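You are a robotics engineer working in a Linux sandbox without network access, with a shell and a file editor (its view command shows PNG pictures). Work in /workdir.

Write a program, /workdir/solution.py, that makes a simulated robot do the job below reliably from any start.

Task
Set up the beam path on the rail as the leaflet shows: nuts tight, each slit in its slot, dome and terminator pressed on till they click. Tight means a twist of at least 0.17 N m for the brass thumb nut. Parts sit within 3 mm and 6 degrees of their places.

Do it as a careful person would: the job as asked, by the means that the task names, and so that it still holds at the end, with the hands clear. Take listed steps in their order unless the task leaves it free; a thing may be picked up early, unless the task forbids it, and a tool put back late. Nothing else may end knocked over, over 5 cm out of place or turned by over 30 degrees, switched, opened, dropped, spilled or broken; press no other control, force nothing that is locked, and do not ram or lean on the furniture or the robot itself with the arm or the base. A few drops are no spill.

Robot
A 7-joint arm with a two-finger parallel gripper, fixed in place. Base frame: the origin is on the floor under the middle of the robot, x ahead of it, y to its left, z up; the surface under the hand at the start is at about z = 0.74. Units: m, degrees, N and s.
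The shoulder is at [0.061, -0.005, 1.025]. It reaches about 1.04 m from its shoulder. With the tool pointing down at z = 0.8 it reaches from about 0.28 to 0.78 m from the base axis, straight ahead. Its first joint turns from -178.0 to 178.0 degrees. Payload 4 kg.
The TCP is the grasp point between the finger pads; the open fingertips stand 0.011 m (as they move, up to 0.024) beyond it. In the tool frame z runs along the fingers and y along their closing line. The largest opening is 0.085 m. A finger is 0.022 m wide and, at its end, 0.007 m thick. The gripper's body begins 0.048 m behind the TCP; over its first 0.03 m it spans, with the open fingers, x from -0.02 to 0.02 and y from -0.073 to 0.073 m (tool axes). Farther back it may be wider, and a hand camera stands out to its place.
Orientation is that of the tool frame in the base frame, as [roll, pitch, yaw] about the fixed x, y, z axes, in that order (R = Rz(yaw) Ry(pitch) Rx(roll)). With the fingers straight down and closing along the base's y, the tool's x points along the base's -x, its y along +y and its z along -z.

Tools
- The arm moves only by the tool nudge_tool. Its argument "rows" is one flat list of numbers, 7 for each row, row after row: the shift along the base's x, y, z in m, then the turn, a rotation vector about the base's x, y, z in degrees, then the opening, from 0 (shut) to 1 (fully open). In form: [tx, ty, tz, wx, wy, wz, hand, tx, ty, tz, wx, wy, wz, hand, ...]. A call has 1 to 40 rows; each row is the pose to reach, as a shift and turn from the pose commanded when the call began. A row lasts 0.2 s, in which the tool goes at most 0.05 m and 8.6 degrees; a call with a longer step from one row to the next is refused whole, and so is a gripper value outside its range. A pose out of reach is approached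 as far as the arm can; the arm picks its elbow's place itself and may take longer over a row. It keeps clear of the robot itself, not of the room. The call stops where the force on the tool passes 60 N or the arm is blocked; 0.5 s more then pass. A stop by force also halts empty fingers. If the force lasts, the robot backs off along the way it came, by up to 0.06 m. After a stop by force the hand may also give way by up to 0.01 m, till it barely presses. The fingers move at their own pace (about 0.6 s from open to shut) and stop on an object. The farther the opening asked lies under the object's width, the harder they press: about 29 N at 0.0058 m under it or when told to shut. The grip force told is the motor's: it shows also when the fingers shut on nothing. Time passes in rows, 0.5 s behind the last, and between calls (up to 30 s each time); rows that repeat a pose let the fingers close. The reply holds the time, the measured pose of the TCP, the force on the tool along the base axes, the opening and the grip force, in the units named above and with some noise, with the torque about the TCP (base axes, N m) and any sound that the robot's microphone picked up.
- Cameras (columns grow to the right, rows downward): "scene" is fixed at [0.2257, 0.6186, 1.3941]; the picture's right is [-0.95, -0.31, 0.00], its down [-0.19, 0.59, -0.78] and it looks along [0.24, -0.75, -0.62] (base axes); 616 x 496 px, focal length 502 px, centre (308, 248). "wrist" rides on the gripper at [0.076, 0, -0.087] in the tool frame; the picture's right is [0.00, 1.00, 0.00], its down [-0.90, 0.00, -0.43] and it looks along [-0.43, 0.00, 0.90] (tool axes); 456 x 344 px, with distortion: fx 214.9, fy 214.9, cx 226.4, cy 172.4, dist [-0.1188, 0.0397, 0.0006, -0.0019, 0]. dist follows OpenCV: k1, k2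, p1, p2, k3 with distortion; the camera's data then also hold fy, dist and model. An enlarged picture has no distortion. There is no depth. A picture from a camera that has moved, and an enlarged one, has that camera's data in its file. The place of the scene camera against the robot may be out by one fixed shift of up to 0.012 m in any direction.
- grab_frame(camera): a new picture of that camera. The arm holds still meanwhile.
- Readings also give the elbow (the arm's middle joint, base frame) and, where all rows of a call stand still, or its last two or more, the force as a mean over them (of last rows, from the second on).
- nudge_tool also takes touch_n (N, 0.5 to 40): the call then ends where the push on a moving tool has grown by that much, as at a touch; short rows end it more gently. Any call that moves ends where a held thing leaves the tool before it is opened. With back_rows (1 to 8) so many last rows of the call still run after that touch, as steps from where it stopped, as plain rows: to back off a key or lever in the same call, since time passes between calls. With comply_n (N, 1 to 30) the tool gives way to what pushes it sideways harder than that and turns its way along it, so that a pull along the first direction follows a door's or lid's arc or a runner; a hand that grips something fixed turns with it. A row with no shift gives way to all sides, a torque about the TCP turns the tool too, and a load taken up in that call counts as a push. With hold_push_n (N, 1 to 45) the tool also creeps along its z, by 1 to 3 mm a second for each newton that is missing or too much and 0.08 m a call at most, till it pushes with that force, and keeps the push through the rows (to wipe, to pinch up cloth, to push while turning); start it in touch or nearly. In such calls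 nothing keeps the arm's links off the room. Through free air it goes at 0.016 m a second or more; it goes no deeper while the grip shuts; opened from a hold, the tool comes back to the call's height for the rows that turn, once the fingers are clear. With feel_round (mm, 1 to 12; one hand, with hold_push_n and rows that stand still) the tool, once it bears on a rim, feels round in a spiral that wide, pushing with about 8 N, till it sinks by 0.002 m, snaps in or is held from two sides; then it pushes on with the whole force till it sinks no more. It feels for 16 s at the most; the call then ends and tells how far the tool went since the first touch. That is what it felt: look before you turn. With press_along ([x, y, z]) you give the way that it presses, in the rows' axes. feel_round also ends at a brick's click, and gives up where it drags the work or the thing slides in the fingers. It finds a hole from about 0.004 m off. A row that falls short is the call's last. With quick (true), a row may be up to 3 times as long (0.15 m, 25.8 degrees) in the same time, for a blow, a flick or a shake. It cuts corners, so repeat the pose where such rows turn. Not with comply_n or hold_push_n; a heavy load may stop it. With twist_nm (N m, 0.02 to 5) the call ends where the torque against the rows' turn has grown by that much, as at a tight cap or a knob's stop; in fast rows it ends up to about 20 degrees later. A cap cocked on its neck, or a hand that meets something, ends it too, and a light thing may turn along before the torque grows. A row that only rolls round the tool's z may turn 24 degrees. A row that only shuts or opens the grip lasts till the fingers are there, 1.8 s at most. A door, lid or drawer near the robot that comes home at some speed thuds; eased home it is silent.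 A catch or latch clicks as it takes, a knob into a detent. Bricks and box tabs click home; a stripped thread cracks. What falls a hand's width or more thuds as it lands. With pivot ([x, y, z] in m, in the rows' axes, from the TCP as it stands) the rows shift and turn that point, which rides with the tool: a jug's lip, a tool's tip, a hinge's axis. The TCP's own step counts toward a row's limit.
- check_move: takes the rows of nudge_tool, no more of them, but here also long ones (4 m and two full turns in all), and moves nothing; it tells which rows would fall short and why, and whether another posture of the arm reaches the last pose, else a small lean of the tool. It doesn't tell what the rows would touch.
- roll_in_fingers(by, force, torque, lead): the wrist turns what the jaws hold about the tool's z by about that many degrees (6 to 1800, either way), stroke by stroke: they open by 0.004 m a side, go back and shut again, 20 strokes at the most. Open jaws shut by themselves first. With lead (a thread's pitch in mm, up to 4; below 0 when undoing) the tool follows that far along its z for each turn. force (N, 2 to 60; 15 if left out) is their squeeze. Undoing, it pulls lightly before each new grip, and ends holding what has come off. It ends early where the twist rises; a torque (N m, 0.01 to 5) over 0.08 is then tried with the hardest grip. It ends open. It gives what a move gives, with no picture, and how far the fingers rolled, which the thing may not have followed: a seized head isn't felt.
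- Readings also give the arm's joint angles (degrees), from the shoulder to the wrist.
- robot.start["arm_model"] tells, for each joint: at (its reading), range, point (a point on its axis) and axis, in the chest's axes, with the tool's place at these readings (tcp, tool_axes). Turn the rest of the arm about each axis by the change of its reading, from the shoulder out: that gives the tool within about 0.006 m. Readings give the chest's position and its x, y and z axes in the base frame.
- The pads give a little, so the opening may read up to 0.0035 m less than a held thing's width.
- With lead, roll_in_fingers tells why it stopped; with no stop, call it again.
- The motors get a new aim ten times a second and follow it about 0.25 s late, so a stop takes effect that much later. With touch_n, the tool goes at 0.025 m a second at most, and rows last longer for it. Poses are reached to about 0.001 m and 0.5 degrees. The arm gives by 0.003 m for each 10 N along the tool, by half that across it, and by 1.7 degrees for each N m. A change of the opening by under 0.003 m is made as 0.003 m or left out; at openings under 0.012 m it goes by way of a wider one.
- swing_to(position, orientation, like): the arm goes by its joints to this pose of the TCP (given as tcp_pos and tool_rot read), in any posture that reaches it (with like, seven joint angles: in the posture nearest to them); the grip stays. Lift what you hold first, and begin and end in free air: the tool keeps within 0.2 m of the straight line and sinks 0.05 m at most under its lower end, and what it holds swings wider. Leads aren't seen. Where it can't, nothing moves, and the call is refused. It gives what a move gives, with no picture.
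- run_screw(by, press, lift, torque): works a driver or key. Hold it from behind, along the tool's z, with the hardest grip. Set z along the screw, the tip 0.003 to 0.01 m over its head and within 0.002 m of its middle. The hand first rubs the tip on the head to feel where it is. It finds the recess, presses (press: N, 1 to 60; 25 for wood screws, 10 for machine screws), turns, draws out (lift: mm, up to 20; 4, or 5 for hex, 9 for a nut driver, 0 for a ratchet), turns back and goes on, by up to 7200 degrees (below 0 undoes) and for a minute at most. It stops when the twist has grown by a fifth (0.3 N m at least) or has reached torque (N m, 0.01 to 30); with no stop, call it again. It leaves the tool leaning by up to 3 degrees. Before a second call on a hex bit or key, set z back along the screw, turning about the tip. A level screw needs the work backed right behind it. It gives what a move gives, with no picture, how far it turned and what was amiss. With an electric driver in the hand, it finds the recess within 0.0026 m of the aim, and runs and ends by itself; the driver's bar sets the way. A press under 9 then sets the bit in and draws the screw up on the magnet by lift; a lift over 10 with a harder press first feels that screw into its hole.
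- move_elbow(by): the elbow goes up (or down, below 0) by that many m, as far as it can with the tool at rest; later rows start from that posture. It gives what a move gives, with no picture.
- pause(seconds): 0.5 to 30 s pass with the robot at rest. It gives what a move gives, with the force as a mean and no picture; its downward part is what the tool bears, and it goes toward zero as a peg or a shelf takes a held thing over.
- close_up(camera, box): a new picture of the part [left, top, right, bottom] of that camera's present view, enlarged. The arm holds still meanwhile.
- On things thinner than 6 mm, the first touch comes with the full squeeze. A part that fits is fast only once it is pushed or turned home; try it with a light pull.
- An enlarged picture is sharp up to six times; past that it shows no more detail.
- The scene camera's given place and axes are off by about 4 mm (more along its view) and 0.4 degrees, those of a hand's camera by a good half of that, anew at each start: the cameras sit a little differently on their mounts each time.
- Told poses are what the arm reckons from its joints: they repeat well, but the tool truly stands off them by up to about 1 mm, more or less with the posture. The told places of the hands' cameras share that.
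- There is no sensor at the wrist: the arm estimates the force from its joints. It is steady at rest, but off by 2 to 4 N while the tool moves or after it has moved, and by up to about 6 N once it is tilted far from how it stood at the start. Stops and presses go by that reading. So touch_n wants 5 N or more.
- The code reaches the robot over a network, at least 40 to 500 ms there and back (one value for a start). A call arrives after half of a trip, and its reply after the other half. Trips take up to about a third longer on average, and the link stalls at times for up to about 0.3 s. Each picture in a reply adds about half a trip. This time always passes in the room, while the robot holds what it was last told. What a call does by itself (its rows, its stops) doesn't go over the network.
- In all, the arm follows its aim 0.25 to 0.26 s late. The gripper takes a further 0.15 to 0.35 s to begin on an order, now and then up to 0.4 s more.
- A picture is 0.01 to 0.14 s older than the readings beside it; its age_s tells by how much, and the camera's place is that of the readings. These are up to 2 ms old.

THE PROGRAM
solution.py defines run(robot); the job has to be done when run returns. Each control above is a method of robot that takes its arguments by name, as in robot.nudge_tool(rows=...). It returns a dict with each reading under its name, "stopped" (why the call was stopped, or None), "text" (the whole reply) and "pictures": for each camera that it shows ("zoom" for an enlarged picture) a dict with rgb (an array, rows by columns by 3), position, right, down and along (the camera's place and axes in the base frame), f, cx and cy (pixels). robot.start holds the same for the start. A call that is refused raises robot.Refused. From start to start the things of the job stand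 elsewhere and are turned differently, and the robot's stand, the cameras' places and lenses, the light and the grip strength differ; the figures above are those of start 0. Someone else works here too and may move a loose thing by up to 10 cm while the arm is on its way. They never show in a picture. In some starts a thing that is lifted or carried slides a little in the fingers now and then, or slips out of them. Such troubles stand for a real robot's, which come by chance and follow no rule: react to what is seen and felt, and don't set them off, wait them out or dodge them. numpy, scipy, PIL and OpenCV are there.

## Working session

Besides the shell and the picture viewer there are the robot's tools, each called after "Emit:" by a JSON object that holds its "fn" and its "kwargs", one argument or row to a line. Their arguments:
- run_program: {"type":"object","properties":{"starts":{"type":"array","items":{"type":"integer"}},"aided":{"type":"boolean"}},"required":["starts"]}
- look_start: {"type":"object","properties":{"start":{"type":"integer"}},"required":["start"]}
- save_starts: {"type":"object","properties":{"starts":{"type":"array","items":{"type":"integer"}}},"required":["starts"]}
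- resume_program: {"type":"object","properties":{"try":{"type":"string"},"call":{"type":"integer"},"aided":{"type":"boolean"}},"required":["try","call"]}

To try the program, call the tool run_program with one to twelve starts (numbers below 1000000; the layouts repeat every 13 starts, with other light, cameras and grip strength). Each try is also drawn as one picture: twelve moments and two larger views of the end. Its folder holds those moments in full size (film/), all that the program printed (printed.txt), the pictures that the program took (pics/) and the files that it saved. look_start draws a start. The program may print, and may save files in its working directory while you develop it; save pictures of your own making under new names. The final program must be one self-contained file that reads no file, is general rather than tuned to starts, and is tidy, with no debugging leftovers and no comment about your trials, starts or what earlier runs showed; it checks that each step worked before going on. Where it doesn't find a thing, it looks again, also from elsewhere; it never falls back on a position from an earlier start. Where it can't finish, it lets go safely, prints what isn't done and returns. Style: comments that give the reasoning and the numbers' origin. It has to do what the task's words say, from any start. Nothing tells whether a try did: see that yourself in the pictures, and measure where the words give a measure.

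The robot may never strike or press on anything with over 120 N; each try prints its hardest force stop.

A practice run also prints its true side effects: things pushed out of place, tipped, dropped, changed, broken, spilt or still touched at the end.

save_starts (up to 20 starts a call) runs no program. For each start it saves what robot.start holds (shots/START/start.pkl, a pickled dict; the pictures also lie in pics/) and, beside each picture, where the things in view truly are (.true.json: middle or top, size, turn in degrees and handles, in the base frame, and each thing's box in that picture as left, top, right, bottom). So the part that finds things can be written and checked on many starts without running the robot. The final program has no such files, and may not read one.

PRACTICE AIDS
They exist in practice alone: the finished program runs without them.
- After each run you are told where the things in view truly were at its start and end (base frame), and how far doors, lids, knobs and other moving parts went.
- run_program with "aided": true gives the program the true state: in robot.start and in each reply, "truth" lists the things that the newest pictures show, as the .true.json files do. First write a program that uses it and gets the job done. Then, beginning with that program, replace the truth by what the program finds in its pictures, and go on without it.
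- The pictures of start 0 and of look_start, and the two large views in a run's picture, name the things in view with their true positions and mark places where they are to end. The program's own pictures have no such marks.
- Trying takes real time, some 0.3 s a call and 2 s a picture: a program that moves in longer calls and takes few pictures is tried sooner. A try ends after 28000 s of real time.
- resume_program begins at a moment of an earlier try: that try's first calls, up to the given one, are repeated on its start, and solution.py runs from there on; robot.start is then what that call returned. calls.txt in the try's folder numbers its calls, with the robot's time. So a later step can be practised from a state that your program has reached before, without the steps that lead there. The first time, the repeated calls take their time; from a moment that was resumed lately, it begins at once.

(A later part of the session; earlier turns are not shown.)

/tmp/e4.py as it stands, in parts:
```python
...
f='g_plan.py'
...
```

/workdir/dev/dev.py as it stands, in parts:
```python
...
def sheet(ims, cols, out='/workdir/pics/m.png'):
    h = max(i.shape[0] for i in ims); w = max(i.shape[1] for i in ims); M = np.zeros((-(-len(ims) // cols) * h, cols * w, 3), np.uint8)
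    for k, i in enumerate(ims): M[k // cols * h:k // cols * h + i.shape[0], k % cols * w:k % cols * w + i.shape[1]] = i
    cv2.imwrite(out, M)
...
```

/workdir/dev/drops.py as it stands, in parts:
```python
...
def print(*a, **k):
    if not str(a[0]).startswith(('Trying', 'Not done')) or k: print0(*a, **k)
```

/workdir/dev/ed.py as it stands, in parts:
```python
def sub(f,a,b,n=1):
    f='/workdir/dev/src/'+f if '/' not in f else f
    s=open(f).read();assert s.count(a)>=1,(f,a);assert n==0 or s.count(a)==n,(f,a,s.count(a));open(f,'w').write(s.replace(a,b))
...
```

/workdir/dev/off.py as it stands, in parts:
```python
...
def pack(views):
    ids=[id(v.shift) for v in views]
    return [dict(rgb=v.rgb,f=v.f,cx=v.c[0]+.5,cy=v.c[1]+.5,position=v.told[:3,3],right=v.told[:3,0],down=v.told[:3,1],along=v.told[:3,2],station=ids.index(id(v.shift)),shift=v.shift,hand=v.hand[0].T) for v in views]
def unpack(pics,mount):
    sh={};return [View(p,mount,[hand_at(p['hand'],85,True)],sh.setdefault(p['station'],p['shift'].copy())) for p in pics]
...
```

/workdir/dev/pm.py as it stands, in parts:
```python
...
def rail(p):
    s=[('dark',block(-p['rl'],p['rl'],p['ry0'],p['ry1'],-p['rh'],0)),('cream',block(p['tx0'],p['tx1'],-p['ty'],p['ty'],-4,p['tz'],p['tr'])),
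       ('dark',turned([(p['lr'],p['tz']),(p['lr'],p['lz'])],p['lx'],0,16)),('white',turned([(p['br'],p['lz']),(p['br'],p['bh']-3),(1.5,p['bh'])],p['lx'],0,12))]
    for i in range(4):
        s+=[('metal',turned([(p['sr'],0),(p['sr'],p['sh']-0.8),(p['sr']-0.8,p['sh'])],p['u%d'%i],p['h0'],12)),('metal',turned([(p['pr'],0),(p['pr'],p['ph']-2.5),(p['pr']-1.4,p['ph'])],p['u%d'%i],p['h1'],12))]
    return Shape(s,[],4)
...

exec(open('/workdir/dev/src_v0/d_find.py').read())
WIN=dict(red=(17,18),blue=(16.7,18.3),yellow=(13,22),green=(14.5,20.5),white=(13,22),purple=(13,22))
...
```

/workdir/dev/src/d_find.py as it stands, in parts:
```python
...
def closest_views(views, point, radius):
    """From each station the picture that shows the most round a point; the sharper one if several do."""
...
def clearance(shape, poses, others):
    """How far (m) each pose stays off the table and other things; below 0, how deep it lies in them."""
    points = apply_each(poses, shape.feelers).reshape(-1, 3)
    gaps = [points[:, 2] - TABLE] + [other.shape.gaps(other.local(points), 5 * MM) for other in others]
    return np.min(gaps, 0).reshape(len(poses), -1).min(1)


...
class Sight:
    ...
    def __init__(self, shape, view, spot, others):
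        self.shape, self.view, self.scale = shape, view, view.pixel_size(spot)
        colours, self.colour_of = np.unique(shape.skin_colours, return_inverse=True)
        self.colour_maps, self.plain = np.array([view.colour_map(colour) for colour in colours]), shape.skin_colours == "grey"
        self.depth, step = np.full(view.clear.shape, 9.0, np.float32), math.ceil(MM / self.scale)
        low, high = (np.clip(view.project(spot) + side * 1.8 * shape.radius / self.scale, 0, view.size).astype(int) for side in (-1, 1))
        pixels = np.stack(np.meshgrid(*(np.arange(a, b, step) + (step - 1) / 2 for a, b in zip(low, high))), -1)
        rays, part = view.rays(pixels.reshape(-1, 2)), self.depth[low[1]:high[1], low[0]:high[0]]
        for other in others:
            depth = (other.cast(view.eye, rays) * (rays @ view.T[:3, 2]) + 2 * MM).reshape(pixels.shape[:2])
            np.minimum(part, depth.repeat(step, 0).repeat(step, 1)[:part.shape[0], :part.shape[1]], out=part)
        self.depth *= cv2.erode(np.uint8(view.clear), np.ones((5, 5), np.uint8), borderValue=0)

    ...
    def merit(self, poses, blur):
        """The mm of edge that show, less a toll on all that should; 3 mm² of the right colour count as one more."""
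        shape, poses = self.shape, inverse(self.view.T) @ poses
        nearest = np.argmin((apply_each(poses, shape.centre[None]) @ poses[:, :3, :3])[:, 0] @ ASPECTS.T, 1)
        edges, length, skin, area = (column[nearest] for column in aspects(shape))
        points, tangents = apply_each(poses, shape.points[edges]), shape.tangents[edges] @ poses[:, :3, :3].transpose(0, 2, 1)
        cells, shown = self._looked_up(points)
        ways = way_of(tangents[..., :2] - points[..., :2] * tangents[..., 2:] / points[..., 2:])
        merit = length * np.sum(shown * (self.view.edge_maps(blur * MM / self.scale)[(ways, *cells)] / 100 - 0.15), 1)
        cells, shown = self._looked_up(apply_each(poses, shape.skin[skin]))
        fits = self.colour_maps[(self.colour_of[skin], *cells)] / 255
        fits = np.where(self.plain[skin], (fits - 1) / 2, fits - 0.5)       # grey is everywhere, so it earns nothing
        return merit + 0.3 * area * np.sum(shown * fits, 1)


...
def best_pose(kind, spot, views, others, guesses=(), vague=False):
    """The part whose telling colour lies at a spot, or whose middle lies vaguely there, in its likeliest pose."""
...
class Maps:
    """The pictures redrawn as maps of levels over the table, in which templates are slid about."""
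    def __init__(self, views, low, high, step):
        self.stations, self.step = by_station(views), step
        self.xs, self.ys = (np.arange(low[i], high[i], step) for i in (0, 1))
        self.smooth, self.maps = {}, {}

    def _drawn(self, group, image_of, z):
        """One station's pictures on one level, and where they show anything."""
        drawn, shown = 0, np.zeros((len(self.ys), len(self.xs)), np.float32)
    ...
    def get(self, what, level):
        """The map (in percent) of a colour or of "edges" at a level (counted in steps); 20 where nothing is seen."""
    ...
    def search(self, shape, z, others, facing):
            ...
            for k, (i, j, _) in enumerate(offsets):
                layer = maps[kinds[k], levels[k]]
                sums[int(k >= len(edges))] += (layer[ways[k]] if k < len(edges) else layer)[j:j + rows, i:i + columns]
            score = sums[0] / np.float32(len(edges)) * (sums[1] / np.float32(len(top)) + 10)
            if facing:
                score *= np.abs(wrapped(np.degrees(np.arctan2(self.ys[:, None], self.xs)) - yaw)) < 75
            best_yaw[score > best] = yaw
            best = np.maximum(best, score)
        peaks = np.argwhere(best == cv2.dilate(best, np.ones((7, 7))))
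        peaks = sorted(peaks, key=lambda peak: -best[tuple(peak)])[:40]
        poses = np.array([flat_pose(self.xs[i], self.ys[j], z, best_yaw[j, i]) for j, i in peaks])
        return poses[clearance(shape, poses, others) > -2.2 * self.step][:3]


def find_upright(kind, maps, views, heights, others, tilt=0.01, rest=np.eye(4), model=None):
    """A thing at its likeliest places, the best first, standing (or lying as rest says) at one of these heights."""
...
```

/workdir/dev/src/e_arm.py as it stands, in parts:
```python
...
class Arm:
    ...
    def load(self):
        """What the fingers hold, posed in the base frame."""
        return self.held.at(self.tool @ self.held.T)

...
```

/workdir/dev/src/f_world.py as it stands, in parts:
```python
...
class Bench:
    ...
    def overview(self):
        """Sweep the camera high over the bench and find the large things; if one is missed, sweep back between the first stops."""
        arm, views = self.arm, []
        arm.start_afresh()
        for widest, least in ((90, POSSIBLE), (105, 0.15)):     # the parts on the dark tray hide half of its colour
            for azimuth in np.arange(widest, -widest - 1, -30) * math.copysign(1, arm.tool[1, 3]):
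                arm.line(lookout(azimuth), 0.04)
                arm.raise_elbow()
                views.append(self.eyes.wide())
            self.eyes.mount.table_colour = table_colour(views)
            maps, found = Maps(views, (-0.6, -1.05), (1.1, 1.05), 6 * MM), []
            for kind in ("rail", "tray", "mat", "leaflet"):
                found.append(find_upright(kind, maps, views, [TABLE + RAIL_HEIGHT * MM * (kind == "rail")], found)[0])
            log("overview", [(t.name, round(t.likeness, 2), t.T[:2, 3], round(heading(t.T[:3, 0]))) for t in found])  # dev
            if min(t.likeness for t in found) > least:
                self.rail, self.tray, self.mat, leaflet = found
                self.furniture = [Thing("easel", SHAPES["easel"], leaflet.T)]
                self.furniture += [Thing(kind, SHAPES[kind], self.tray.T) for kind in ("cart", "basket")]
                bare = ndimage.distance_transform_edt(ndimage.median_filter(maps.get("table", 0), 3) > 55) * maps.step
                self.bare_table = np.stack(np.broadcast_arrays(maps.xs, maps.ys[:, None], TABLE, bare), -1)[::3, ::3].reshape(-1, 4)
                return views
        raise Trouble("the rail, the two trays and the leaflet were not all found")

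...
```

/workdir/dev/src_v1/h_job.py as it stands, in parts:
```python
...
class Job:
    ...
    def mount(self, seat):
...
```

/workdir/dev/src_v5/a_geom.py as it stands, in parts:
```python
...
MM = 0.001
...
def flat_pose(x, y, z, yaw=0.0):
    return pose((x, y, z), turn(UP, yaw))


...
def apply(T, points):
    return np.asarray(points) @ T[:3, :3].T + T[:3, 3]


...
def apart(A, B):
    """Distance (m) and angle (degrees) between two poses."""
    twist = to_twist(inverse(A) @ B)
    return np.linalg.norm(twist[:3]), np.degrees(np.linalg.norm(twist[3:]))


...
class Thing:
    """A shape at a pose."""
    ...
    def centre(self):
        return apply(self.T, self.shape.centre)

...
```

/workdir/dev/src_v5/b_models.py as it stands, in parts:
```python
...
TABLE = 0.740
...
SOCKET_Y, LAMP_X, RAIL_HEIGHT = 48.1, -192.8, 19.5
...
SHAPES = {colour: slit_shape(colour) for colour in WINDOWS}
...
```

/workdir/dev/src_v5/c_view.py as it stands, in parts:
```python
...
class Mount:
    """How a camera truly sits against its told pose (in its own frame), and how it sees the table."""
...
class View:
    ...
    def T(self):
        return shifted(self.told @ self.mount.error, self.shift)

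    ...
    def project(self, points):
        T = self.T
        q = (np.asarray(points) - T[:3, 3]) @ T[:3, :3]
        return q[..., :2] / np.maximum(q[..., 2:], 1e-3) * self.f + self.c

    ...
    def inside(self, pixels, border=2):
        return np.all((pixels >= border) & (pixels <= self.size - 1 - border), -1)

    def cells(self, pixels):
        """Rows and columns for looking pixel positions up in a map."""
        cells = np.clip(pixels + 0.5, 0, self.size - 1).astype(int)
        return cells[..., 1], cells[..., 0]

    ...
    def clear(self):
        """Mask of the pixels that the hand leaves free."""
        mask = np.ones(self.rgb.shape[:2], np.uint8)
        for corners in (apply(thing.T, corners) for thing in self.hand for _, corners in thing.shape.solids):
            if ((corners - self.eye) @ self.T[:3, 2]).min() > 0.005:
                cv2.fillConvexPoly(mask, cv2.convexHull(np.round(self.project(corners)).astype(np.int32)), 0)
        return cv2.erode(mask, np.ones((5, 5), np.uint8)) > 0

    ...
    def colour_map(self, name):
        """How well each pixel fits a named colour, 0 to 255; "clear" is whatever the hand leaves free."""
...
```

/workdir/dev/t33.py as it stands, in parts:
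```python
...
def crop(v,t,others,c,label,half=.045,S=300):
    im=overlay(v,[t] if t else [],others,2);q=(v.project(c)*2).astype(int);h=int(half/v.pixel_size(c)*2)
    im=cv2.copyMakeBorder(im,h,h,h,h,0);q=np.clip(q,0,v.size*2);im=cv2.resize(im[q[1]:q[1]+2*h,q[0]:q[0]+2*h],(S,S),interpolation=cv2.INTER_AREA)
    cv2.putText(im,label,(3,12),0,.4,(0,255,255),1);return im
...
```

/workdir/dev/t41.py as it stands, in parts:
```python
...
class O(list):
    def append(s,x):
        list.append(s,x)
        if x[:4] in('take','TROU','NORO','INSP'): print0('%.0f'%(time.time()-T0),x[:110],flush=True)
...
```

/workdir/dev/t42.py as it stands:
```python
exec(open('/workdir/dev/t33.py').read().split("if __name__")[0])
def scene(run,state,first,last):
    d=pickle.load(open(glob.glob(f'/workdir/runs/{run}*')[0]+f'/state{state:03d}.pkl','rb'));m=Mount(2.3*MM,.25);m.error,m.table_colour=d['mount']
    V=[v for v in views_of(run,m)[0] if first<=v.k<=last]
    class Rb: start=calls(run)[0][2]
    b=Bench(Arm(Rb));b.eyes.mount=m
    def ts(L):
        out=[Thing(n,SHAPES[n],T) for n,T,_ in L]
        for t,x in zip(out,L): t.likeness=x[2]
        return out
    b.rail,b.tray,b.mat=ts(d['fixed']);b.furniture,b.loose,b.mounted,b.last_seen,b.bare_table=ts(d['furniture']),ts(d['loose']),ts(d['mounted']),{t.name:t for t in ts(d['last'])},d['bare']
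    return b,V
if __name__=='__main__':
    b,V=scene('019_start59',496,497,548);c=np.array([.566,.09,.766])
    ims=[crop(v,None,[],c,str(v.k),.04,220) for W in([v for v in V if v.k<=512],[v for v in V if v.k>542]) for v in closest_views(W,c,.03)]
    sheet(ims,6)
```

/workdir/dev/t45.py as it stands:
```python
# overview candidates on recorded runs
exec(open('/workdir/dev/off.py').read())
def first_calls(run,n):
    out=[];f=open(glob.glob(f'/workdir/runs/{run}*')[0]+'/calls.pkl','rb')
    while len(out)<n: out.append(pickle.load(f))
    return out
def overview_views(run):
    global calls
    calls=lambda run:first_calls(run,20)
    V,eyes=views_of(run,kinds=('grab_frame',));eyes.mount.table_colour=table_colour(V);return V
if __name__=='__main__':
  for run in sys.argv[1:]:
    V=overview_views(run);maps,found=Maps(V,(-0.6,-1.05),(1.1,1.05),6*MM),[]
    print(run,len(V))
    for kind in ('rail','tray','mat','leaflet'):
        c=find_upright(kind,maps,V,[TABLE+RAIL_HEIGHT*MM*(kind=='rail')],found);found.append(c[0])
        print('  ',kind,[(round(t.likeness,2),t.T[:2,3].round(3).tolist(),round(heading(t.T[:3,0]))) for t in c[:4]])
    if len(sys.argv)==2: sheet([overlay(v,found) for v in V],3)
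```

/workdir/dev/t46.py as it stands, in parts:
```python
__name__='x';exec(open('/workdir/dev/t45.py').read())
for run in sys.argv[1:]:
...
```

View /workdir/pics/m.png

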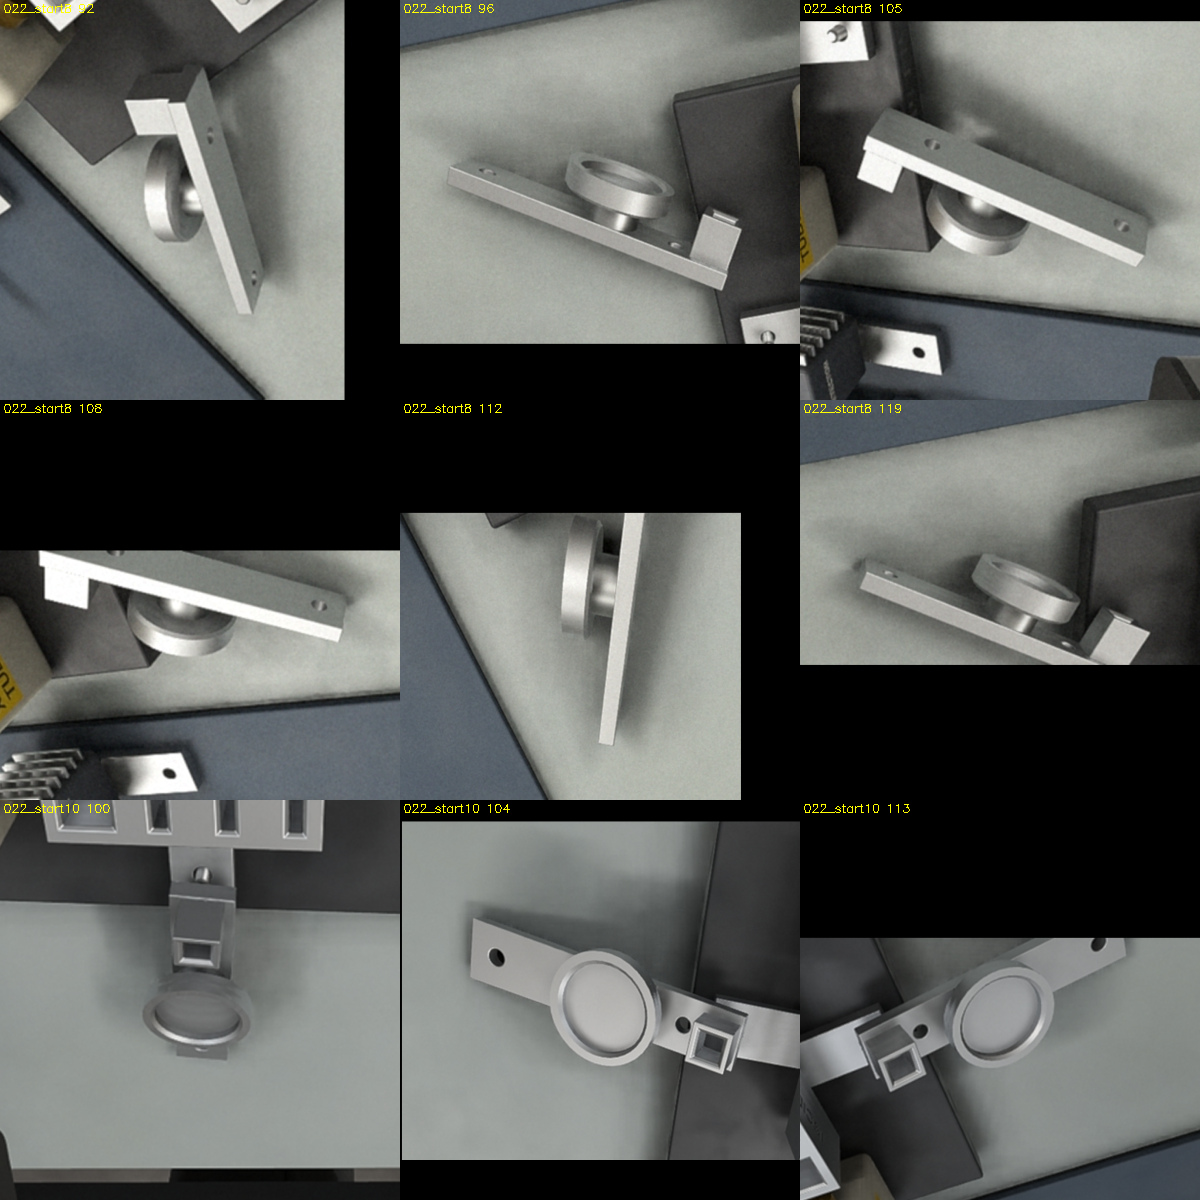

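```bash
cd /workdir; cp -r dev/src dev/src_v6; grep -E "hunt (stage|silver|teal|detector|screen)|found (stage|silver|teal|detector|screen)" runs/0{1[6-9],2[0-2]}*/log.txt | grep -v 022_start9 | awk -F: '{split($1,a,"/"); print a[2], $2}' | grep -vE "\[(5[0-9]|6[0-9]) " | cut -c1-110 | head -50; cat dev/src/a_geom.py | sed -n 95,331p
```

```text
016_start27 [84 282s] hunt stage [0.163 0.598 0.763]
016_start27 [100 300s] found stage 0.605 [0.151 0.626 0.762] tilt 0
019_start54 [71 212s] hunt silver [ 0.51  -0.011  0.814]
019_start54 [86 229s] found silver 0.38 [ 0.509 -0.009  0.783] tilt 0
020_start56 [186 2285s] hunt silver [ 0.421 -0.042  0.785]
020_start56 [202 2320s] found silver 0.38 [ 0.421 -0.05   0.763] tilt 0
020_start56 [209 2344s] found silver 0.454 [ 0.421 -0.05   0.763] tilt 0
022_start10 [97 335s] hunt stage [ 0.496 -0.059  0.875]
022_start10 [113 381s] found stage 0.344 [ 0.664 -0.171  0.771] tilt 136
022_start10 [119 428s] found stage 0.361 [ 0.695 -0.203  0.783] tilt 175
022_start10 [126 481s] found stage 0.34 [ 0.706 -0.194  0.76 ] tilt 177
022_start10 [133 536s] found stage 0.373 [ 0.697 -0.158  0.774] tilt 179
022_start10 [139 592s] found stage 0.322 [ 0.705 -0.191  0.759] tilt 173
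022_start10 [145 637s] found stage 0.317 [ 0.705 -0.195  0.761] tilt 173
022_start10 [151 683s] found stage 0.304 [ 0.704 -0.193  0.76 ] tilt 171
022_start10 [157 727s] found stage 0.319 [ 0.706 -0.195  0.759] tilt 175
022_start10 [163 773s] found stage 0.318 [ 0.704 -0.193  0.761] tilt 170
022_start10 [169 818s] found stage 0.317 [ 0.705 -0.196  0.762] tilt 175
022_start10 [175 861s] found stage 0.319 [ 0.704 -0.192  0.762] tilt 169
022_start10 [181 904s] found stage 0.321 [ 0.705 -0.193  0.763] tilt 175
022_start10 [187 946s] found stage 0.321 [ 0.704 -0.192  0.759] tilt 171
022_start10 [193 992s] found stage 0.316 [ 0.698 -0.159  0.776] tilt 177
022_start10 [199 1040s] found stage 0.306 [ 0.705 -0.192  0.761] tilt 174
022_start10 [205 1089s] found stage 0.309 [ 0.705 -0.193  0.762] tilt 174
022_start10 [211 1137s] found stage 0.323 [ 0.704 -0.192  0.761] tilt 170
022_start10 [217 1182s] found stage 0.313 [ 0.705 -0.195  0.762] tilt 174
022_start10 [223 1224s] found stage 0.31 [ 0.705 -0.193  0.758] tilt 173
022_start10 [229 1266s] found stage 0.314 [ 0.705 -0.193  0.761] tilt 175
022_start10 [235 1307s] found stage 0.325 [ 0.704 -0.193  0.76 ] tilt 170
022_start6 [87 297s] hunt stage [ 0.512 -0.102  0.859]
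022_start6 [103 328s] found stage 0.741 [ 0.44  -0.057  0.754] tilt 1
022_start6 [150 477s] hunt detector [0.581 0.107 0.806]
022_start6 [165 506s] found detector 0.522 [0.581 0.103 0.783] tilt 0
022_start6 [175 548s] hunt detector [ 0.565 -0.332  0.895]
022_start6 [191 583s] found detector 0.434 [ 0.592 -0.372  0.783] tilt 90
022_start6 [698 2254s] hunt screen [ 0.575 -0.08   0.891]
022_start6 [714 2286s] found screen 0.392 [ 0.558 -0.001  0.769] tilt 29
022_start6 [720 2306s] found screen 0.436 [ 0.558 -0.001  0.77 ] tilt 29
022_start6 [726 2328s] found screen 0.42 [ 0.558 -0.001  0.769] tilt 30
022_start6 [732 2351s] found screen 0.403 [ 0.557 -0.001  0.769] tilt 30
022_start6 [738 2376s] found screen 0.424 [ 0.557 -0.001  0.769] tilt 29
022_start6 [744 2400s] found screen 0.426 [ 0.558 -0.001  0.769] tilt 29
022_start6 [750 2426s] found screen 0.443 [ 0.558 -0.001  0.769] tilt 30
022_start6 [756 2452s] found screen 0.422 [ 0.557 -0.001  0.77 ] tilt 29
022_start6 [762 2477s] found screen 0.383 [ 0.558 -0.001  0.77 ] tilt 30
022_start6 [768 2500s] found screen 0.413 [ 0.558 -0.001  0.769] tilt 30
022_start6 [774 2524s] found screen 0.436 [ 0.557 -0.001  0.769] tilt 29
022_start6 [780 2546s] found screen 0.431 [ 0.558 -0.001  0.77 ] tilt 29
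022_start6 [786 2572s] found screen 0.443 [ 0.558 -0.001  0.769] tilt 30
022_start6 [792 2595s] found screen 0.409 [ 0.558 -0.001  0.769] tilt 29

def block(x0, x1, y0, y1, z0, z1, radius=0.0):
    """Corners of a box whose edges may be rounded."""
    points = []
    for sign in itertools.product((-1, 1), repeat=3):
        corner = np.where(np.array(sign) < 0, (x0, y0, z0), (x1, y1, z1)) - radius * np.array(sign)
        ways = list(itertools.product((0, 1), repeat=3))[1:] if radius else [(1, 1, 1)]
        points += [corner + radius * unit(np.multiply(way, sign) * 1.0) for way in ways]
    return np.array(points)


def circle(radius, z, x=0.0, y=0.0, sides=24):
    a = np.arange(sides) * 2 * np.pi / sides
    return np.c_[x + radius * np.cos(a), y + radius * np.sin(a), np.full(sides, float(z))]


def turned(profile, x=0.0, y=0.0, sides=24):
    """Corners of an upright lathe-turned solid; profile lists (radius, height)."""
    return np.vstack([circle(r, z, x, y, sides) for r, z in profile])


def oblong(x, y, half_x, half_y, z):
    return np.array([[x + i * half_x, y + j * half_y, z] for i, j in ((-1, -1), (1, -1), (1, 1), (-1, 1))])


def mouth(rim, throat):
    """Lines of a chamfered opening in a top face: its rim, and the throat under the chamfer."""
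    return [(rim, UP, 0.0), (throat, None, rim[0, 2] - throat[0, 2])]


def crossing(planes, origins, rays):
    """How far along each ray it enters and leaves a convex solid; it misses if it would leave first."""
    rate = rays @ planes[:, :3].T
    t = -(origins @ planes[:, :3].T + planes[:, 3]) / np.where(np.abs(rate) < 1e-9, 1e-9, rate)
    return np.where(rate <= -1e-9, t, 0).max(1), np.where(rate > -1e-9, t, np.inf).min(1)


class Shape:
    """A rigid thing made of convex solids (colour, corners) with lines and patches drawn on them.

    It keeps what the fits need: face planes for hiding, samples along all edges with the
    normals of the two faces that meet there, and coloured samples of the surface.
    A line is (corners, normal of its face or None for a chamfer's throat, depth under the surface);
    a patch is (colour, corners, normal of its face); a hollow is the corners of a slot or bore.
    """

    def __init__(self, solids, lines=(), spacing=1.5, patches=(), hollows=(), round_about_z=False):
        self.round = round_about_z
        self.spacing = spacing * MM
        self.hollows = [np.unique(ConvexHull(np.multiply(c, MM)).equations.round(7), axis=0) for c in hollows]
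        hulls, edges, skin = [], [], []
        for colour, corners in solids:
            corners = np.asarray(corners, float) * MM
            hull = ConvexHull(corners)
            hulls.append(np.unique(hull.equations.round(7), axis=0))
            for face, others in enumerate(hull.neighbors):
                for k, other in enumerate(others):
                    n1, n2 = hull.equations[face, :3], hull.equations[other, :3]
                    if other > face and n1 @ n2 < 0.9999:
                        a, b = corners[np.delete(hull.simplices[face], k)]
                        edges.append((a, b, n1, n2, n1 @ n2 < 0.85, 0.0))
            skin += [(*spot, colour) for spot in self._surface(corners, hull)]
        for corners, normal, depth in list(lines) + [(c, n, 0.0) for _, c, n in patches]:
            corners = np.asarray(corners, float) * MM
            for a, b in zip(corners, np.roll(corners, -1, 0)):
                n = unit(unit(np.cross(UP, b - a)) + UP) if normal is None else np.asarray(normal, float)
                edges.append((a, b, n, n, True, depth * MM))
        rows = []
        for a, b, n1, n2, crease, depth in edges:
            length = np.linalg.norm(b - a)
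            count = max(1, round(length / self.spacing))
            for s in (np.arange(count) + 0.5) / count:
                rows.append(np.r_[a + s * (b - a), (b - a) / length, n1, n2, crease, depth, length / count / MM])
        rows = np.array(rows)
        self.points, self.tangents, self.n1, self.n2 = (rows[:, i:i + 3] for i in (0, 3, 6, 9))
        self.crease, self.depth, self.length = rows[:, 12] > 0, rows[:, 13], rows[:, 14]
        self._set_solids([(colour, np.asarray(c, float) * MM) for colour, c in solids], hulls)
        points, normals, areas, colours = (np.array(column) for column in zip(*skin))
        outer = self.distance(points + 0.3 * MM * normals) > 0
        self.skin, self.skin_normals, self.skin_areas = points[outer], normals[outer], areas[outer]
        self.skin_colours = colours[outer].astype(object)
        for colour, corners, normal in patches:
            slab = ConvexHull(np.vstack([np.add(corners, np.multiply(normal, d)) for d in (-0.5, 0.5)]) * MM).equations
            self.skin_colours[(self.skin @ slab[:, :3].T + slab[:, 3]).max(1) < 0] = colour

    def _set_solids(self, solids, hulls):
        self.solids, self.hulls, self.planes = solids, hulls, np.vstack(hulls)
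        self.first_plane = np.cumsum([0] + [len(h) for h in hulls[:-1]])
        self.boxes = np.array([(c.min(0), c.max(0)) for _, c in solids])
        self.corners = np.vstack([c for _, c in solids])
        self.low, self.high = self.corners.min(0), self.corners.max(0)
        self.centre = (self.low + self.high) / 2
        self.radius = np.linalg.norm(self.corners - self.centre, axis=1).max()

    @staticmethod
    def joined(parts):
        """One shape made of several (shape, pose) pairs."""
        whole = copy.copy(parts[0][0])
        for name in ("probes", "feelers"):
            whole.__dict__.pop(name, None)
        for name in ("points", "skin"):
            setattr(whole, name, np.vstack([apply(T, getattr(s, name)) for s, T in parts]))
        for name in ("tangents", "n1", "n2", "skin_normals"):
            setattr(whole, name, np.vstack([getattr(s, name) @ T[:3, :3].T for s, T in parts]))
        for name in ("crease", "depth", "length", "skin_areas", "skin_colours"):
            setattr(whole, name, np.concatenate([getattr(s, name) for s, _ in parts]))
        whole.hollows = [planes @ inverse(T) for s, T in parts for planes in s.hollows]
        whole._set_solids([(colour, apply(T, c)) for s, T in parts for colour, c in s.solids],
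                          [planes @ inverse(T) for s, T in parts for planes in s.hulls])
        return whole

    def probes(self):
        """Points for clearance checks: the corners, and edge and surface samples thinned to a grid."""
        points = np.vstack([self.points, self.skin])
        _, kept = np.unique(np.round(points / max(self.spacing, 3 * MM)), axis=0, return_index=True)
        return np.vstack([self.corners, points[kept]])

    def feelers(self):
        """A few well-spread points for quick checks of many poses; corners count double."""
        points, chosen = np.vstack([self.corners, self.skin]), []
        away = np.linalg.norm(points - self.centre, axis=1)
        for _ in range(48):
            chosen.append(points[np.argmax(away * (1 + (np.arange(len(points)) < len(self.corners))))])
            away = np.minimum(away, np.linalg.norm(points - chosen[-1], axis=1))
        return np.array(chosen)

    def gap(self, points, most):
        """The least distance of any of the points from the solids, if that is under most."""
        reach = max(most, 0)
        points = points[((points > self.low - reach) & (points < self.high + reach)).all(1)]
        for (low, high), planes in zip(self.boxes, self.hulls) if len(points) else ():
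            near = points[((points > low - reach) & (points < high + reach)).all(1)]
            if len(near):
                most = min(most, (near @ planes[:, :3].T + planes[:, 3]).max(1).min())
        return most

    def _surface(self, corners, hull):
        """Evenly spread samples (point, normal, mm²) of a hull, from a low-discrepancy sequence."""
        a, b, c = (corners[hull.simplices[:, i]] for i in range(3))
        area = np.cumsum(np.linalg.norm(np.cross(b - a, c - a), axis=1) / 2)
        count = int(np.clip(area[-1] / (2 * self.spacing) ** 2, 8, 400))
        k = np.arange(count) + 0.5
        face = np.searchsorted(area, k / count * area[-1])
        u, v = np.sqrt(k * 0.7548777 % 1)[:, None], (k * 0.5698403 % 1)[:, None]
        points = a[face] * (1 - u) + b[face] * u * (1 - v) + c[face] * u * v
        return zip(points, hull.equations[face, :3], itertools.repeat(area[-1] / count / MM ** 2))

    def distance(self, points):
        """Signed distance to the nearest face plane: exact over faces, a little short at corners."""
        return functools.reduce(np.minimum, ((points @ planes[:, :3].T + planes[:, 3]).max(1) for planes in self.hulls))

    def gaps(self, points, most):
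        """The distance (up to most) of each point from the material, with the hollows taken out; below 0 inside it."""
        gaps = np.full(len(points), float(most))
        for (low, high), planes in zip(self.boxes, self.hulls):
            near = np.flatnonzero(((points > low - most) & (points < high + most)).all(1))
            gaps[near] = np.minimum(gaps[near], (planes[:, :3] @ points[near].T + planes[:, 3:]).max(0))
        inside = np.flatnonzero(gaps < 0)
        for planes in self.hollows:
            gaps[inside] = np.maximum(gaps[inside], -(planes[:, :3] @ points[inside].T + planes[:, 3:]).max(0))
        return gaps

    def hides(self, points, eye, slack=0.2 * MM):
        """Which sight lines from the points to the eye (both in this frame) pass through a solid."""
        ray = eye - points
        to_centre = self.centre - points
        along = np.clip(np.sum(to_centre * ray, 1) / np.sum(ray * ray, 1), 0, 1)
        near = np.linalg.norm(to_centre - along[:, None] * ray, axis=1) < self.radius - min(slack, 0)
        hidden = np.zeros(len(points), bool)
        if near.any():
            outside = points[near] @ self.planes[:, :3].T + self.planes[:, 3] + slack
            rate = ray[near] @ self.planes[:, :3].T
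            t = -outside / np.where(np.abs(rate) < 1e-12, 1e-12, rate)
            enter = np.maximum.reduceat(np.where(rate <= -1e-12, t, 0), self.first_plane, 1)
            leave = np.minimum.reduceat(np.where(rate > -1e-12, t, 1), self.first_plane, 1)
            hidden[near] = (np.maximum(enter, 0) < np.minimum(leave, 1)).any(1)
        return hidden

    def cast(self, origins, rays):
        """How far each ray (a unit vector) goes till it meets the material."""
        origins, hit = np.broadcast_to(origins, rays.shape), np.full(len(rays), np.inf)
        for box, planes in zip(self.boxes, self.hulls):
            to_middle = box.mean(0) - origins
            near = np.flatnonzero(np.sum(to_middle ** 2, 1) - np.sum(to_middle * rays, 1) ** 2 < np.sum((box[1] - box[0]) ** 2) / 4)
            enter, leave = crossing(planes, origins[near], rays[near])
            hit[near] = np.minimum(hit[near], np.where(enter < leave, enter, np.inf))
        met = np.flatnonzero(np.isfinite(hit))
        for planes in self.hollows:
            enter, leave = crossing(planes, origins[met], rays[met])
            hit[met] = np.where((enter < hit[met]) & (hit[met] < leave), leave, hit[met])
        return hit

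    def visible_edges(self, eye):
        """Indices of the edge samples that show from the eye, and which of them lie on an outline."""
        ray = unit(eye - self.points)
        f1, f2 = np.sum(ray * self.n1, 1), np.sum(ray * self.n2, 1)
        outline = f1 * f2 < 0
        index = np.flatnonzero(outline | (self.crease & (np.minimum(f1, f2) > 0.12)))
        index = index[~self.hides(self.points[index] + self.depth[index, None] * UP, eye)]
        return index, outline[index]


class Thing:
    """A shape at a pose."""

    def __init__(self, name, shape, T):
        self.name, self.shape, self.T = name, shape, T
        self.likeness = 0.0                 # how well pictures bore the pose out

    @property
    def centre(self):
        return apply(self.T, self.shape.centre)

    def at(self, T):
        return Thing(self.name, self.shape, T)

    def local(self, points):
        return (np.asarray(points) - self.T[:3, 3]) @ self.T[:3, :3]

    def distance(self, points):
        return self.shape.distance(self.local(points))

    def hides(self, points, eye, slack=0.2 * MM):
        return self.shape.hides(self.local(points), self.local(eye), slack)

    def cast(self, origins, rays):
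        return self.shape.cast(self.local(origins), rays @ self.T[:3, :3])


def hidden_by(things, points, eye, slack=-0.3 * MM):
    hidden = np.zeros(len(points), bool)
    for thing in things:
        hidden |= thing.hides(points, eye, slack)
    return hidden
```

```bash
cd /workdir; export OMP_NUM_THREADS=1 OPENBLAS_NUM_THREADS=1; cat > dev/mkdrop.py <<'E'
# store hunts as benchmark cases: dev/drop/NAME.pkl
__name__='x';exec(open('/workdir/dev/t42.py').read())
os.makedirs('/workdir/dev/drop',exist_ok=True)
def store(name,run,a,z,kind,centre,half,c):
    st=sorted(int(f[-7:-4]) for f in glob.glob(f'/workdir/runs/{run}/state*.pkl'));state=max(s for s in st if s<=a)
    b,V=scene(run,state,a,z);V=[v for v in V if v.dist is None]
    pickle.dump(dict(kind=kind,views=pack(V),mount=(b.eyes.mount.error,b.eyes.mount.table_colour),centre=np.array(centre),half=half,true=np.array(c),
        fixed=[(t.name,t.T) for t in (b.rail,b.tray,b.mat)],mounted=[(t.name,t.T) for t in b.mounted],loose=[(t.name,t.T,t.likeness) for t in b.loose if t.name!=kind],furniture=[(t.name,t.T) for t in b.furniture]),open(f'/workdir/dev/drop/{name}.pkl','wb'))
    print(name,len(V))
store('a8','022_start8',90,105,'stage',(.626,.009),.19,(.572,.075,.763))
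store('b8','022_start8',106,120,'stage',(.462,.084),.19,(.572,.075,.763))
store('a10','022_start10',98,113,'stage',(.496,-.059),.19,(.405,-.002,.773))
store('a6','022_start6',88,103,'stage',(.512,-.102),.19,(.44,-.057,.754))
store('b6','022_start6',176,191,'detector',(.565,-.332),.19,(.592,-.372,.783))
store('c6','022_start6',699,714,'screen',(.575,-.08),.19,(.558,-.001,.769))
store('n8','022_start8',121,135,'stage',(.804,-.024),.19,(0,0,0))
store('n9a','022_start9',146,160,'silver',(.318,-.312),.19,(0,0,0))
store('n9b','022_start9',214,230,'silver',(.642,-.258),.19,(0,0,0))
E
python3 dev/mkdrop.py
cat > dev/t53.py <<'E'
exec(open('/workdir/dev/t33.py').read().split("if __name__")[0])
def case(name):
    d=pickle.load(open(f'/workdir/dev/drop/{name}.pkl','rb'));m=Mount(2.3*MM,.25);m.error,m.table_colour=d['mount'];V=unpack(d['views'],m)
    ts=lambda L:[Thing(x[0],SHAPES[x[0]],x[1]) for x in L]
    return d,V,ts(d['fixed']+d['mounted']+d['loose']),ts(d['furniture'])
if __name__=='__main__':
    ims=[]
    for name in sys.argv[1:]:
        d,V,others,furn=case(name);t0=time.time()
        t=best_pose(d['kind'],d['true']+[.004,-.004,.005],V,others,vague=True)
        print(name,round(t.likeness,2),t.centre.round(3),t.T[2,:3].round(2),'%.0fs'%(time.time()-t0))
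        vs=closest_views(V,d['true'],.07);ims+=[crop(v,t,others,d['true'],name,.09,300) for v in vs]+[np.zeros((9,9,3),np.uint8)]*(3-len(vs))
    sheet(ims,6)
E
python3 - <<'E'
exec(open('/workdir/dev/ed.py').read())
sub('d_find','''np.array([view.colour_map(colour) for colour in colours]), shape.skin_colours == "grey"''','''np.array([view.colour_map(colour) for colour in colours]), np.isin(shape.skin_colours, ("grey", "bright"))''')
E
cat dev/ed.py; python3 dev/t53.py a8 b8 a10 a6 b6 c6
```

```text
a8 12
b8 12
a10 12
a6 12
b6 12
c6 12
n8 12
n9a 12
n9b 12
def sub(f,a,b,n=1):
    f='/workdir/dev/src/'+f if '/' not in f else f
    s=open(f).read();assert s.count(a)>=1,(f,a);assert n==0 or s.count(a)==n,(f,a,s.count(a));open(f,'w').write(s.replace(a,b))
def between(f,a,b,new):
    """replace from the start of a up to (not including) b"""
    f='/workdir/dev/src/'+f if '/' not in f else f
    s=open(f).read();i=s.index(a);j=s.index(b,i+1) if b else len(s);open(f,'w').write(s[:i]+new+s[j:])
a8 0.2 [0.545 0.105 0.767] [ 0.35 -0.19 -0.92] 7s
b8 0.12 [0.529 0.11  0.761] [ 0.22  0.49 -0.84] 4s
a10 0.06 [0.376 0.017 0.796] [ 0.08  0.01 -1.  ] 4s
a6 0.74 [ 0.44  -0.057  0.754] [0.01 0.01 1.  ] 4s
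b6 0.1 [ 0.641 -0.405  0.778] [-0.04 -0.06 -1.  ] 8s
c6 0.39 [ 0.558 -0.001  0.769] [-0.01  0.49  0.87] 5sTraceback (most recent call last):
  File "<stdin>", line 2, in <module>
  File "<string>", line 3, in sub
FileNotFoundError: [Errno 2] No such file or directory: '/workdir/dev/src/d_find'
```

```bash
cd /workdir; export OMP_NUM_THREADS=1 OPENBLAS_NUM_THREADS=1; python3 - <<'E'
exec(open('/workdir/dev/ed.py').read())
sub('d_find.py','''np.array([view.colour_map(colour) for colour in colours]), shape.skin_colours == "grey"''','''np.array([view.colour_map(colour) for colour in colours]), np.isin(shape.skin_colours, ("grey", "bright"))''')
E
python3 dev/t53.py a8 b8 a10 a6 b6 c6; sed -i 's/np.where(self.plain\[skin\], (fits - 1) \/ 2, fits - 0.5) /np.where(self.plain[skin], (fits - 1) \/ 20, fits - 0.5) /' dev/src/d_find.py;  python3 dev/t53.py a8 b8 a10 a6 b6 c6
```

```text
a8 0.06 [0.517 0.003 0.805] [ 0.02 -1.   -0.01] 7s
b8 0.03 [0.543 0.007 0.804] [ 0.01 -1.   -0.03] 5s
a10 0.59 [ 0.405 -0.002  0.773] [-0.    0.3   0.95] 4s
a6 0.74 [ 0.44  -0.057  0.754] [0.01 0.01 1.  ] 4s
b6 0.19 [ 0.673 -0.351  0.763] [ 0.09  0.74 -0.67] 8s
c6 0.39 [ 0.558 -0.001  0.769] [-0.01  0.49  0.87] 5s
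a8 0.5 [0.573 0.075 0.763] [ 0.98  0.18 -0.1 ] 7s
b8 0.5 [0.573 0.075 0.763] [ 0.98  0.18 -0.08] 4s
a10 0.59 [ 0.405 -0.002  0.773] [-0.    0.3   0.95] 4s
a6 0.74 [ 0.44  -0.057  0.754] [0.01 0.01 1.  ] 4s
b6 0.44 [ 0.592 -0.372  0.783] [-1.   -0.01  0.01] 7s
c6 0.39 [ 0.558 -0.001  0.769] [-0.01  0.49  0.87] 5s
```

```bash
cd /workdir; export OMP_NUM_THREADS=1 OPENBLAS_NUM_THREADS=1; python3 - <<'E'
exec(open('/workdir/dev/ed.py').read())
sub('d_find.py','''np.where(self.plain[skin], (fits - 1) / 20, fits - 0.5) ''','''np.where(self.plain[skin], (fits - 1) / 2, fits - 0.5) ''')
sub('d_find.py','''        return merit + 0.3 * area * np.sum(shown * fits, 1)''','''        return merit + 0.3 * area * np.sum(shown * fits, 1) * (not self.plain.all())     # bare metal has only its edges to go by''')
E
python3 dev/t53.py a8 b8 a10 a6 b6 c6
cat > dev/t54.py <<'E'
__name__='x';exec(open('/workdir/dev/t45.py').read())
ims=[]
for run in sorted(os.path.basename(d) for d in glob.glob('/workdir/runs/0[12]*') if os.path.basename(d)[:3] in('018','019','020','022')):
    V=overview_views(run);maps=Maps(V,(-0.6,-1.05),(1.1,1.05),6*MM)
    mask=ndimage.median_filter(maps.get('table',0),3)>55
    im=cv2.cvtColor(np.uint8(mask*255),8)
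    labels,n=ndimage.label(ndimage.binary_opening(mask,iterations=2))
    sizes=np.bincount(labels.ravel())[1:];big=labels==1+sizes.argmax()
    hull=cv2.convexHull(np.argwhere(big)[:,::-1].astype(np.int32));cv2.polylines(im,[hull],True,(0,0,255));im[big]=(0,200,0)
    cv2.putText(im,run,(3,12),0,.4,(0,255,255),1);ims.append(im)
sheet(ims,5)
E
python3 dev/t54.py
```

```text
a8 0.5 [0.573 0.075 0.763] [ 0.98  0.18 -0.1 ] 7s
b8 0.5 [0.573 0.075 0.763] [ 0.98  0.18 -0.07] 5s
a10 0.59 [ 0.405 -0.002  0.773] [-0.    0.3   0.95] 4s
a6 0.74 [ 0.44  -0.057  0.754] [0.01 0.01 1.  ] 4s
b6 0.43 [ 0.592 -0.372  0.783] [-1.   -0.01  0.01] 8s
c6 0.39 [ 0.558 -0.001  0.769] [-0.01  0.49  0.87] 5s
```

View /workdir/pics/m.png

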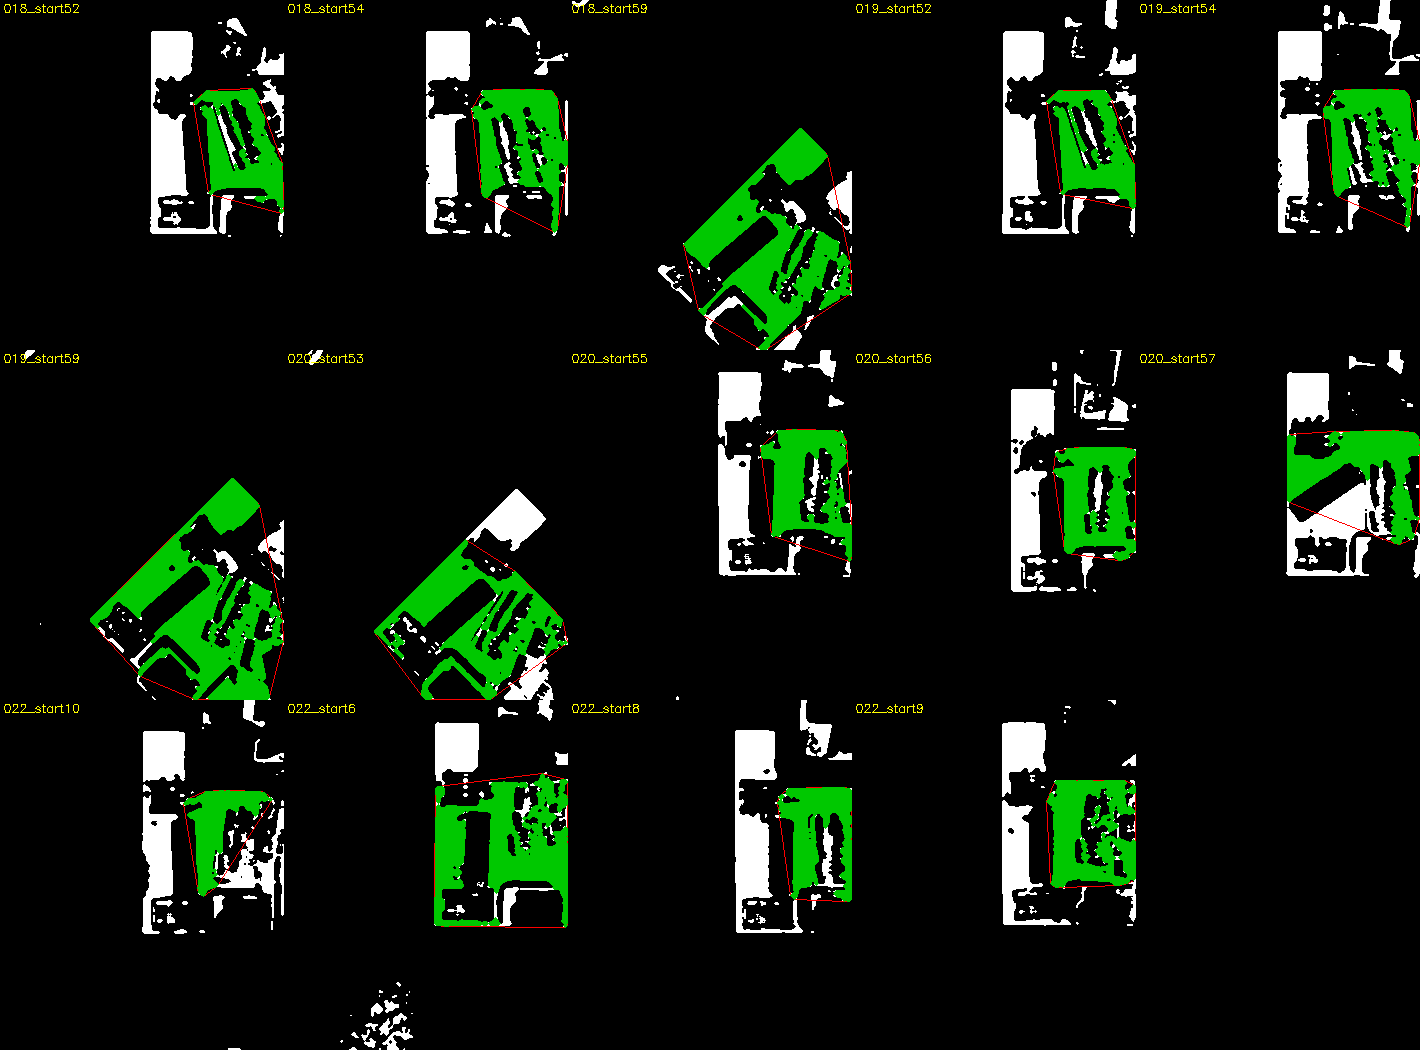

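```bash
cd /workdir; export OMP_NUM_THREADS=1 OPENBLAS_NUM_THREADS=1; python3 - <<'E'
exec(open('/workdir/dev/ed.py').read())
sub('d_find.py','''        self.smooth, self.maps = {}, {}
''','''        self.smooth, self.maps = {}, {}
        self.ground = np.stack(np.broadcast_arrays(self.xs, self.ys[:, None], TABLE), -1)
        self.allowed = np.ones(self.ground.shape[:2], bool)         # where a thing may be
''')
sub('d_find.py','''        peaks = np.argwhere(best == cv2.dilate(best, np.ones((7, 7))))
''','''        peaks = np.argwhere((best == cv2.dilate(best, np.ones((7, 7)))) & self.allowed)
''')
sub('d_find.py','''        poses = np.array([flat_pose(self.xs[i], self.ys[j], z, best_yaw[j, i]) for j, i in peaks])
        return poses[clearance(shape, poses, others) > -2.2 * self.step][:3]
''','''        poses = np.array([flat_pose(self.xs[i], self.ys[j], z, best_yaw[j, i]) for j, i in peaks])
        return poses[clearance(shape, poses, others) > -2.2 * self.step][:3] if peaks else []
''')
sub('f_world.py','''            maps, found = Maps(views, (-0.6, -1.05), (1.1, 1.05), 6 * MM), []
''','''            maps, found = Maps(views, (-0.6, -1.05), (1.1, 1.05), 6 * MM), []
            table = ndimage.median_filter(maps.get("table", 0), 3) > 55
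            # The bench top is its bare patches with the gaps between them closed; the floor beside it is as dark as the rail.
            maps.allowed = ndimage.distance_transform_edt(ndimage.distance_transform_edt(~table) * maps.step < 0.16) * maps.step > 0.16
''')
sub('f_world.py','''                bare = ndimage.distance_transform_edt(ndimage.median_filter(maps.get("table", 0), 3) > 55) * maps.step
                self.bare_table = np.stack(np.broadcast_arrays(maps.xs, maps.ys[:, None], TABLE, bare), -1)[::3, ::3].reshape(-1, 4)
''','''                self.bare_table = np.dstack([maps.ground, ndimage.distance_transform_edt(table) * maps.step])[::3, ::3].reshape(-1, 4)
''')
E
cat > dev/t54.py <<'E'
__name__='x';exec(open('/workdir/dev/t45.py').read())
ims=[]
for run in sorted(os.path.basename(d) for d in glob.glob('/workdir/runs/0[12]*') if os.path.basename(d)[:3] in(sys.argv[1:] or ('019','020','022'))):
    V=overview_views(run);maps,found=Maps(V,(-0.6,-1.05),(1.1,1.05),6*MM),[]
    table=ndimage.median_filter(maps.get('table',0),3)>55
    maps.allowed = ndimage.distance_transform_edt(ndimage.distance_transform_edt(~table) * maps.step < 0.16) * maps.step > 0.16
    im=cv2.cvtColor(np.uint8(table*155+maps.allowed*100),8);out=[]
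    for kind in ('rail','tray','mat','leaflet'):
        c=find_upright(kind,maps,V,[TABLE+RAIL_HEIGHT*MM*(kind=='rail')],found);found.append(c[0]);t=c[0]
        rival=next((o for o in c if np.linalg.norm(o.centre-t.centre)>.01 or apart(o.T,t.T)[1]>10),None)
        out.append('%s %.2f/%.2f'%(kind,t.likeness,rival.likeness if rival else 0))
        p=(apply(t.T,t.shape.corners)[:,:2]-[-.6,-1.05])/maps.step;cv2.polylines(im,[cv2.convexHull(p.astype(np.int32))],True,(0,0,255))
    m=found[0];px=[]
    for v in V:
        p=apply(m.T,m.shape.skin[(np.abs(m.shape.skin[:,2])<1e-5)&(m.shape.skin_normals[:,2]>.9)]);q=v.project(p);ok=v.inside(q,5)&v.clear[v.cells(q)]
        px.append(cv2.GaussianBlur(v.rgb.astype(np.float32),(0,0),.9)[v.cells(q[ok])]*np.float32([.6,.62,.61]/v.mount.table_colour))
    h=cv2.cvtColor(np.vstack(px)[None].astype(np.float32),cv2.COLOR_RGB2HSV)[0];print(run,out,'rail v',np.percentile(h[:,2],[15,50,85]).round(2),'sv',np.percentile(h[:,2]*h[:,1],[50,85]).round(3))
    cv2.putText(im,run,(3,12),0,.4,(0,255,255),1);ims.append(im)
sheet(ims,4)
E
python3 dev/t54.py
```

```text
019_start52 ['rail 0.48/0.18', 'tray 0.53/0.23', 'mat 0.30/0.19', 'leaflet 0.65/0.30'] rail v [0.24 0.27 0.31] sv [0.01  0.012]
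019_start54 ['rail 0.47/0.22', 'tray 0.48/0.25', 'mat 0.38/0.19', 'leaflet 0.62/0.32'] rail v [0.24 0.26 0.3 ] sv [0.01  0.013]
019_start59 ['rail 0.38/0.19', 'tray 0.49/0.32', 'mat 0.25/0.19', 'leaflet 0.66/0.15'] rail v [0.24 0.27 0.34] sv [0.005 0.008]
020_start53 ['rail 0.45/0.20', 'tray 0.60/0.31', 'mat 0.29/0.27', 'leaflet 0.70/0.29'] rail v [0.22 0.26 0.3 ] sv [0.006 0.009]
020_start55 ['rail 0.31/0.13', 'tray 0.53/0.29', 'mat 0.24/0.17', 'leaflet 0.60/0.28'] rail v [0.25 0.28 0.33] sv [0.005 0.007]
020_start56 ['rail 0.34/0.15', 'tray 0.48/0.23', 'mat 0.26/0.21', 'leaflet 0.65/0.15'] rail v [0.25 0.28 0.32] sv [0.006 0.009]
020_start57 ['rail 0.43/0.20', 'tray 0.46/0.28', 'mat 0.35/0.17', 'leaflet 0.69/0.23'] rail v [0.23 0.27 0.32] sv [0.003 0.006]
022_start10 ['rail 0.49/0.23', 'tray 0.58/0.31', 'mat 0.35/0.20', 'leaflet 0.60/0.29'] rail v [0.22 0.26 0.28] sv [0.006 0.01 ]
022_start6 ['rail 0.34/0.17', 'tray 0.48/0.25', 'mat 0.37/0.20', 'leaflet 0.49/0.30'] rail v [0.24 0.27 0.31] sv [0.005 0.007]
022_start8 ['rail 0.24/0.18', 'tray 0.46/0.27', 'mat 0.25/0.17', 'leaflet 0.58/0.33'] rail v [0.26 0.3  0.35] sv [0.005 0.008]
022_start9 ['rail 0.23/0.12', 'tray 0.50/0.25', 'mat 0.25/0.18', 'leaflet 0.63/0.32'] rail v [0.26 0.29 0.33] sv [0.005 0.008]
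```

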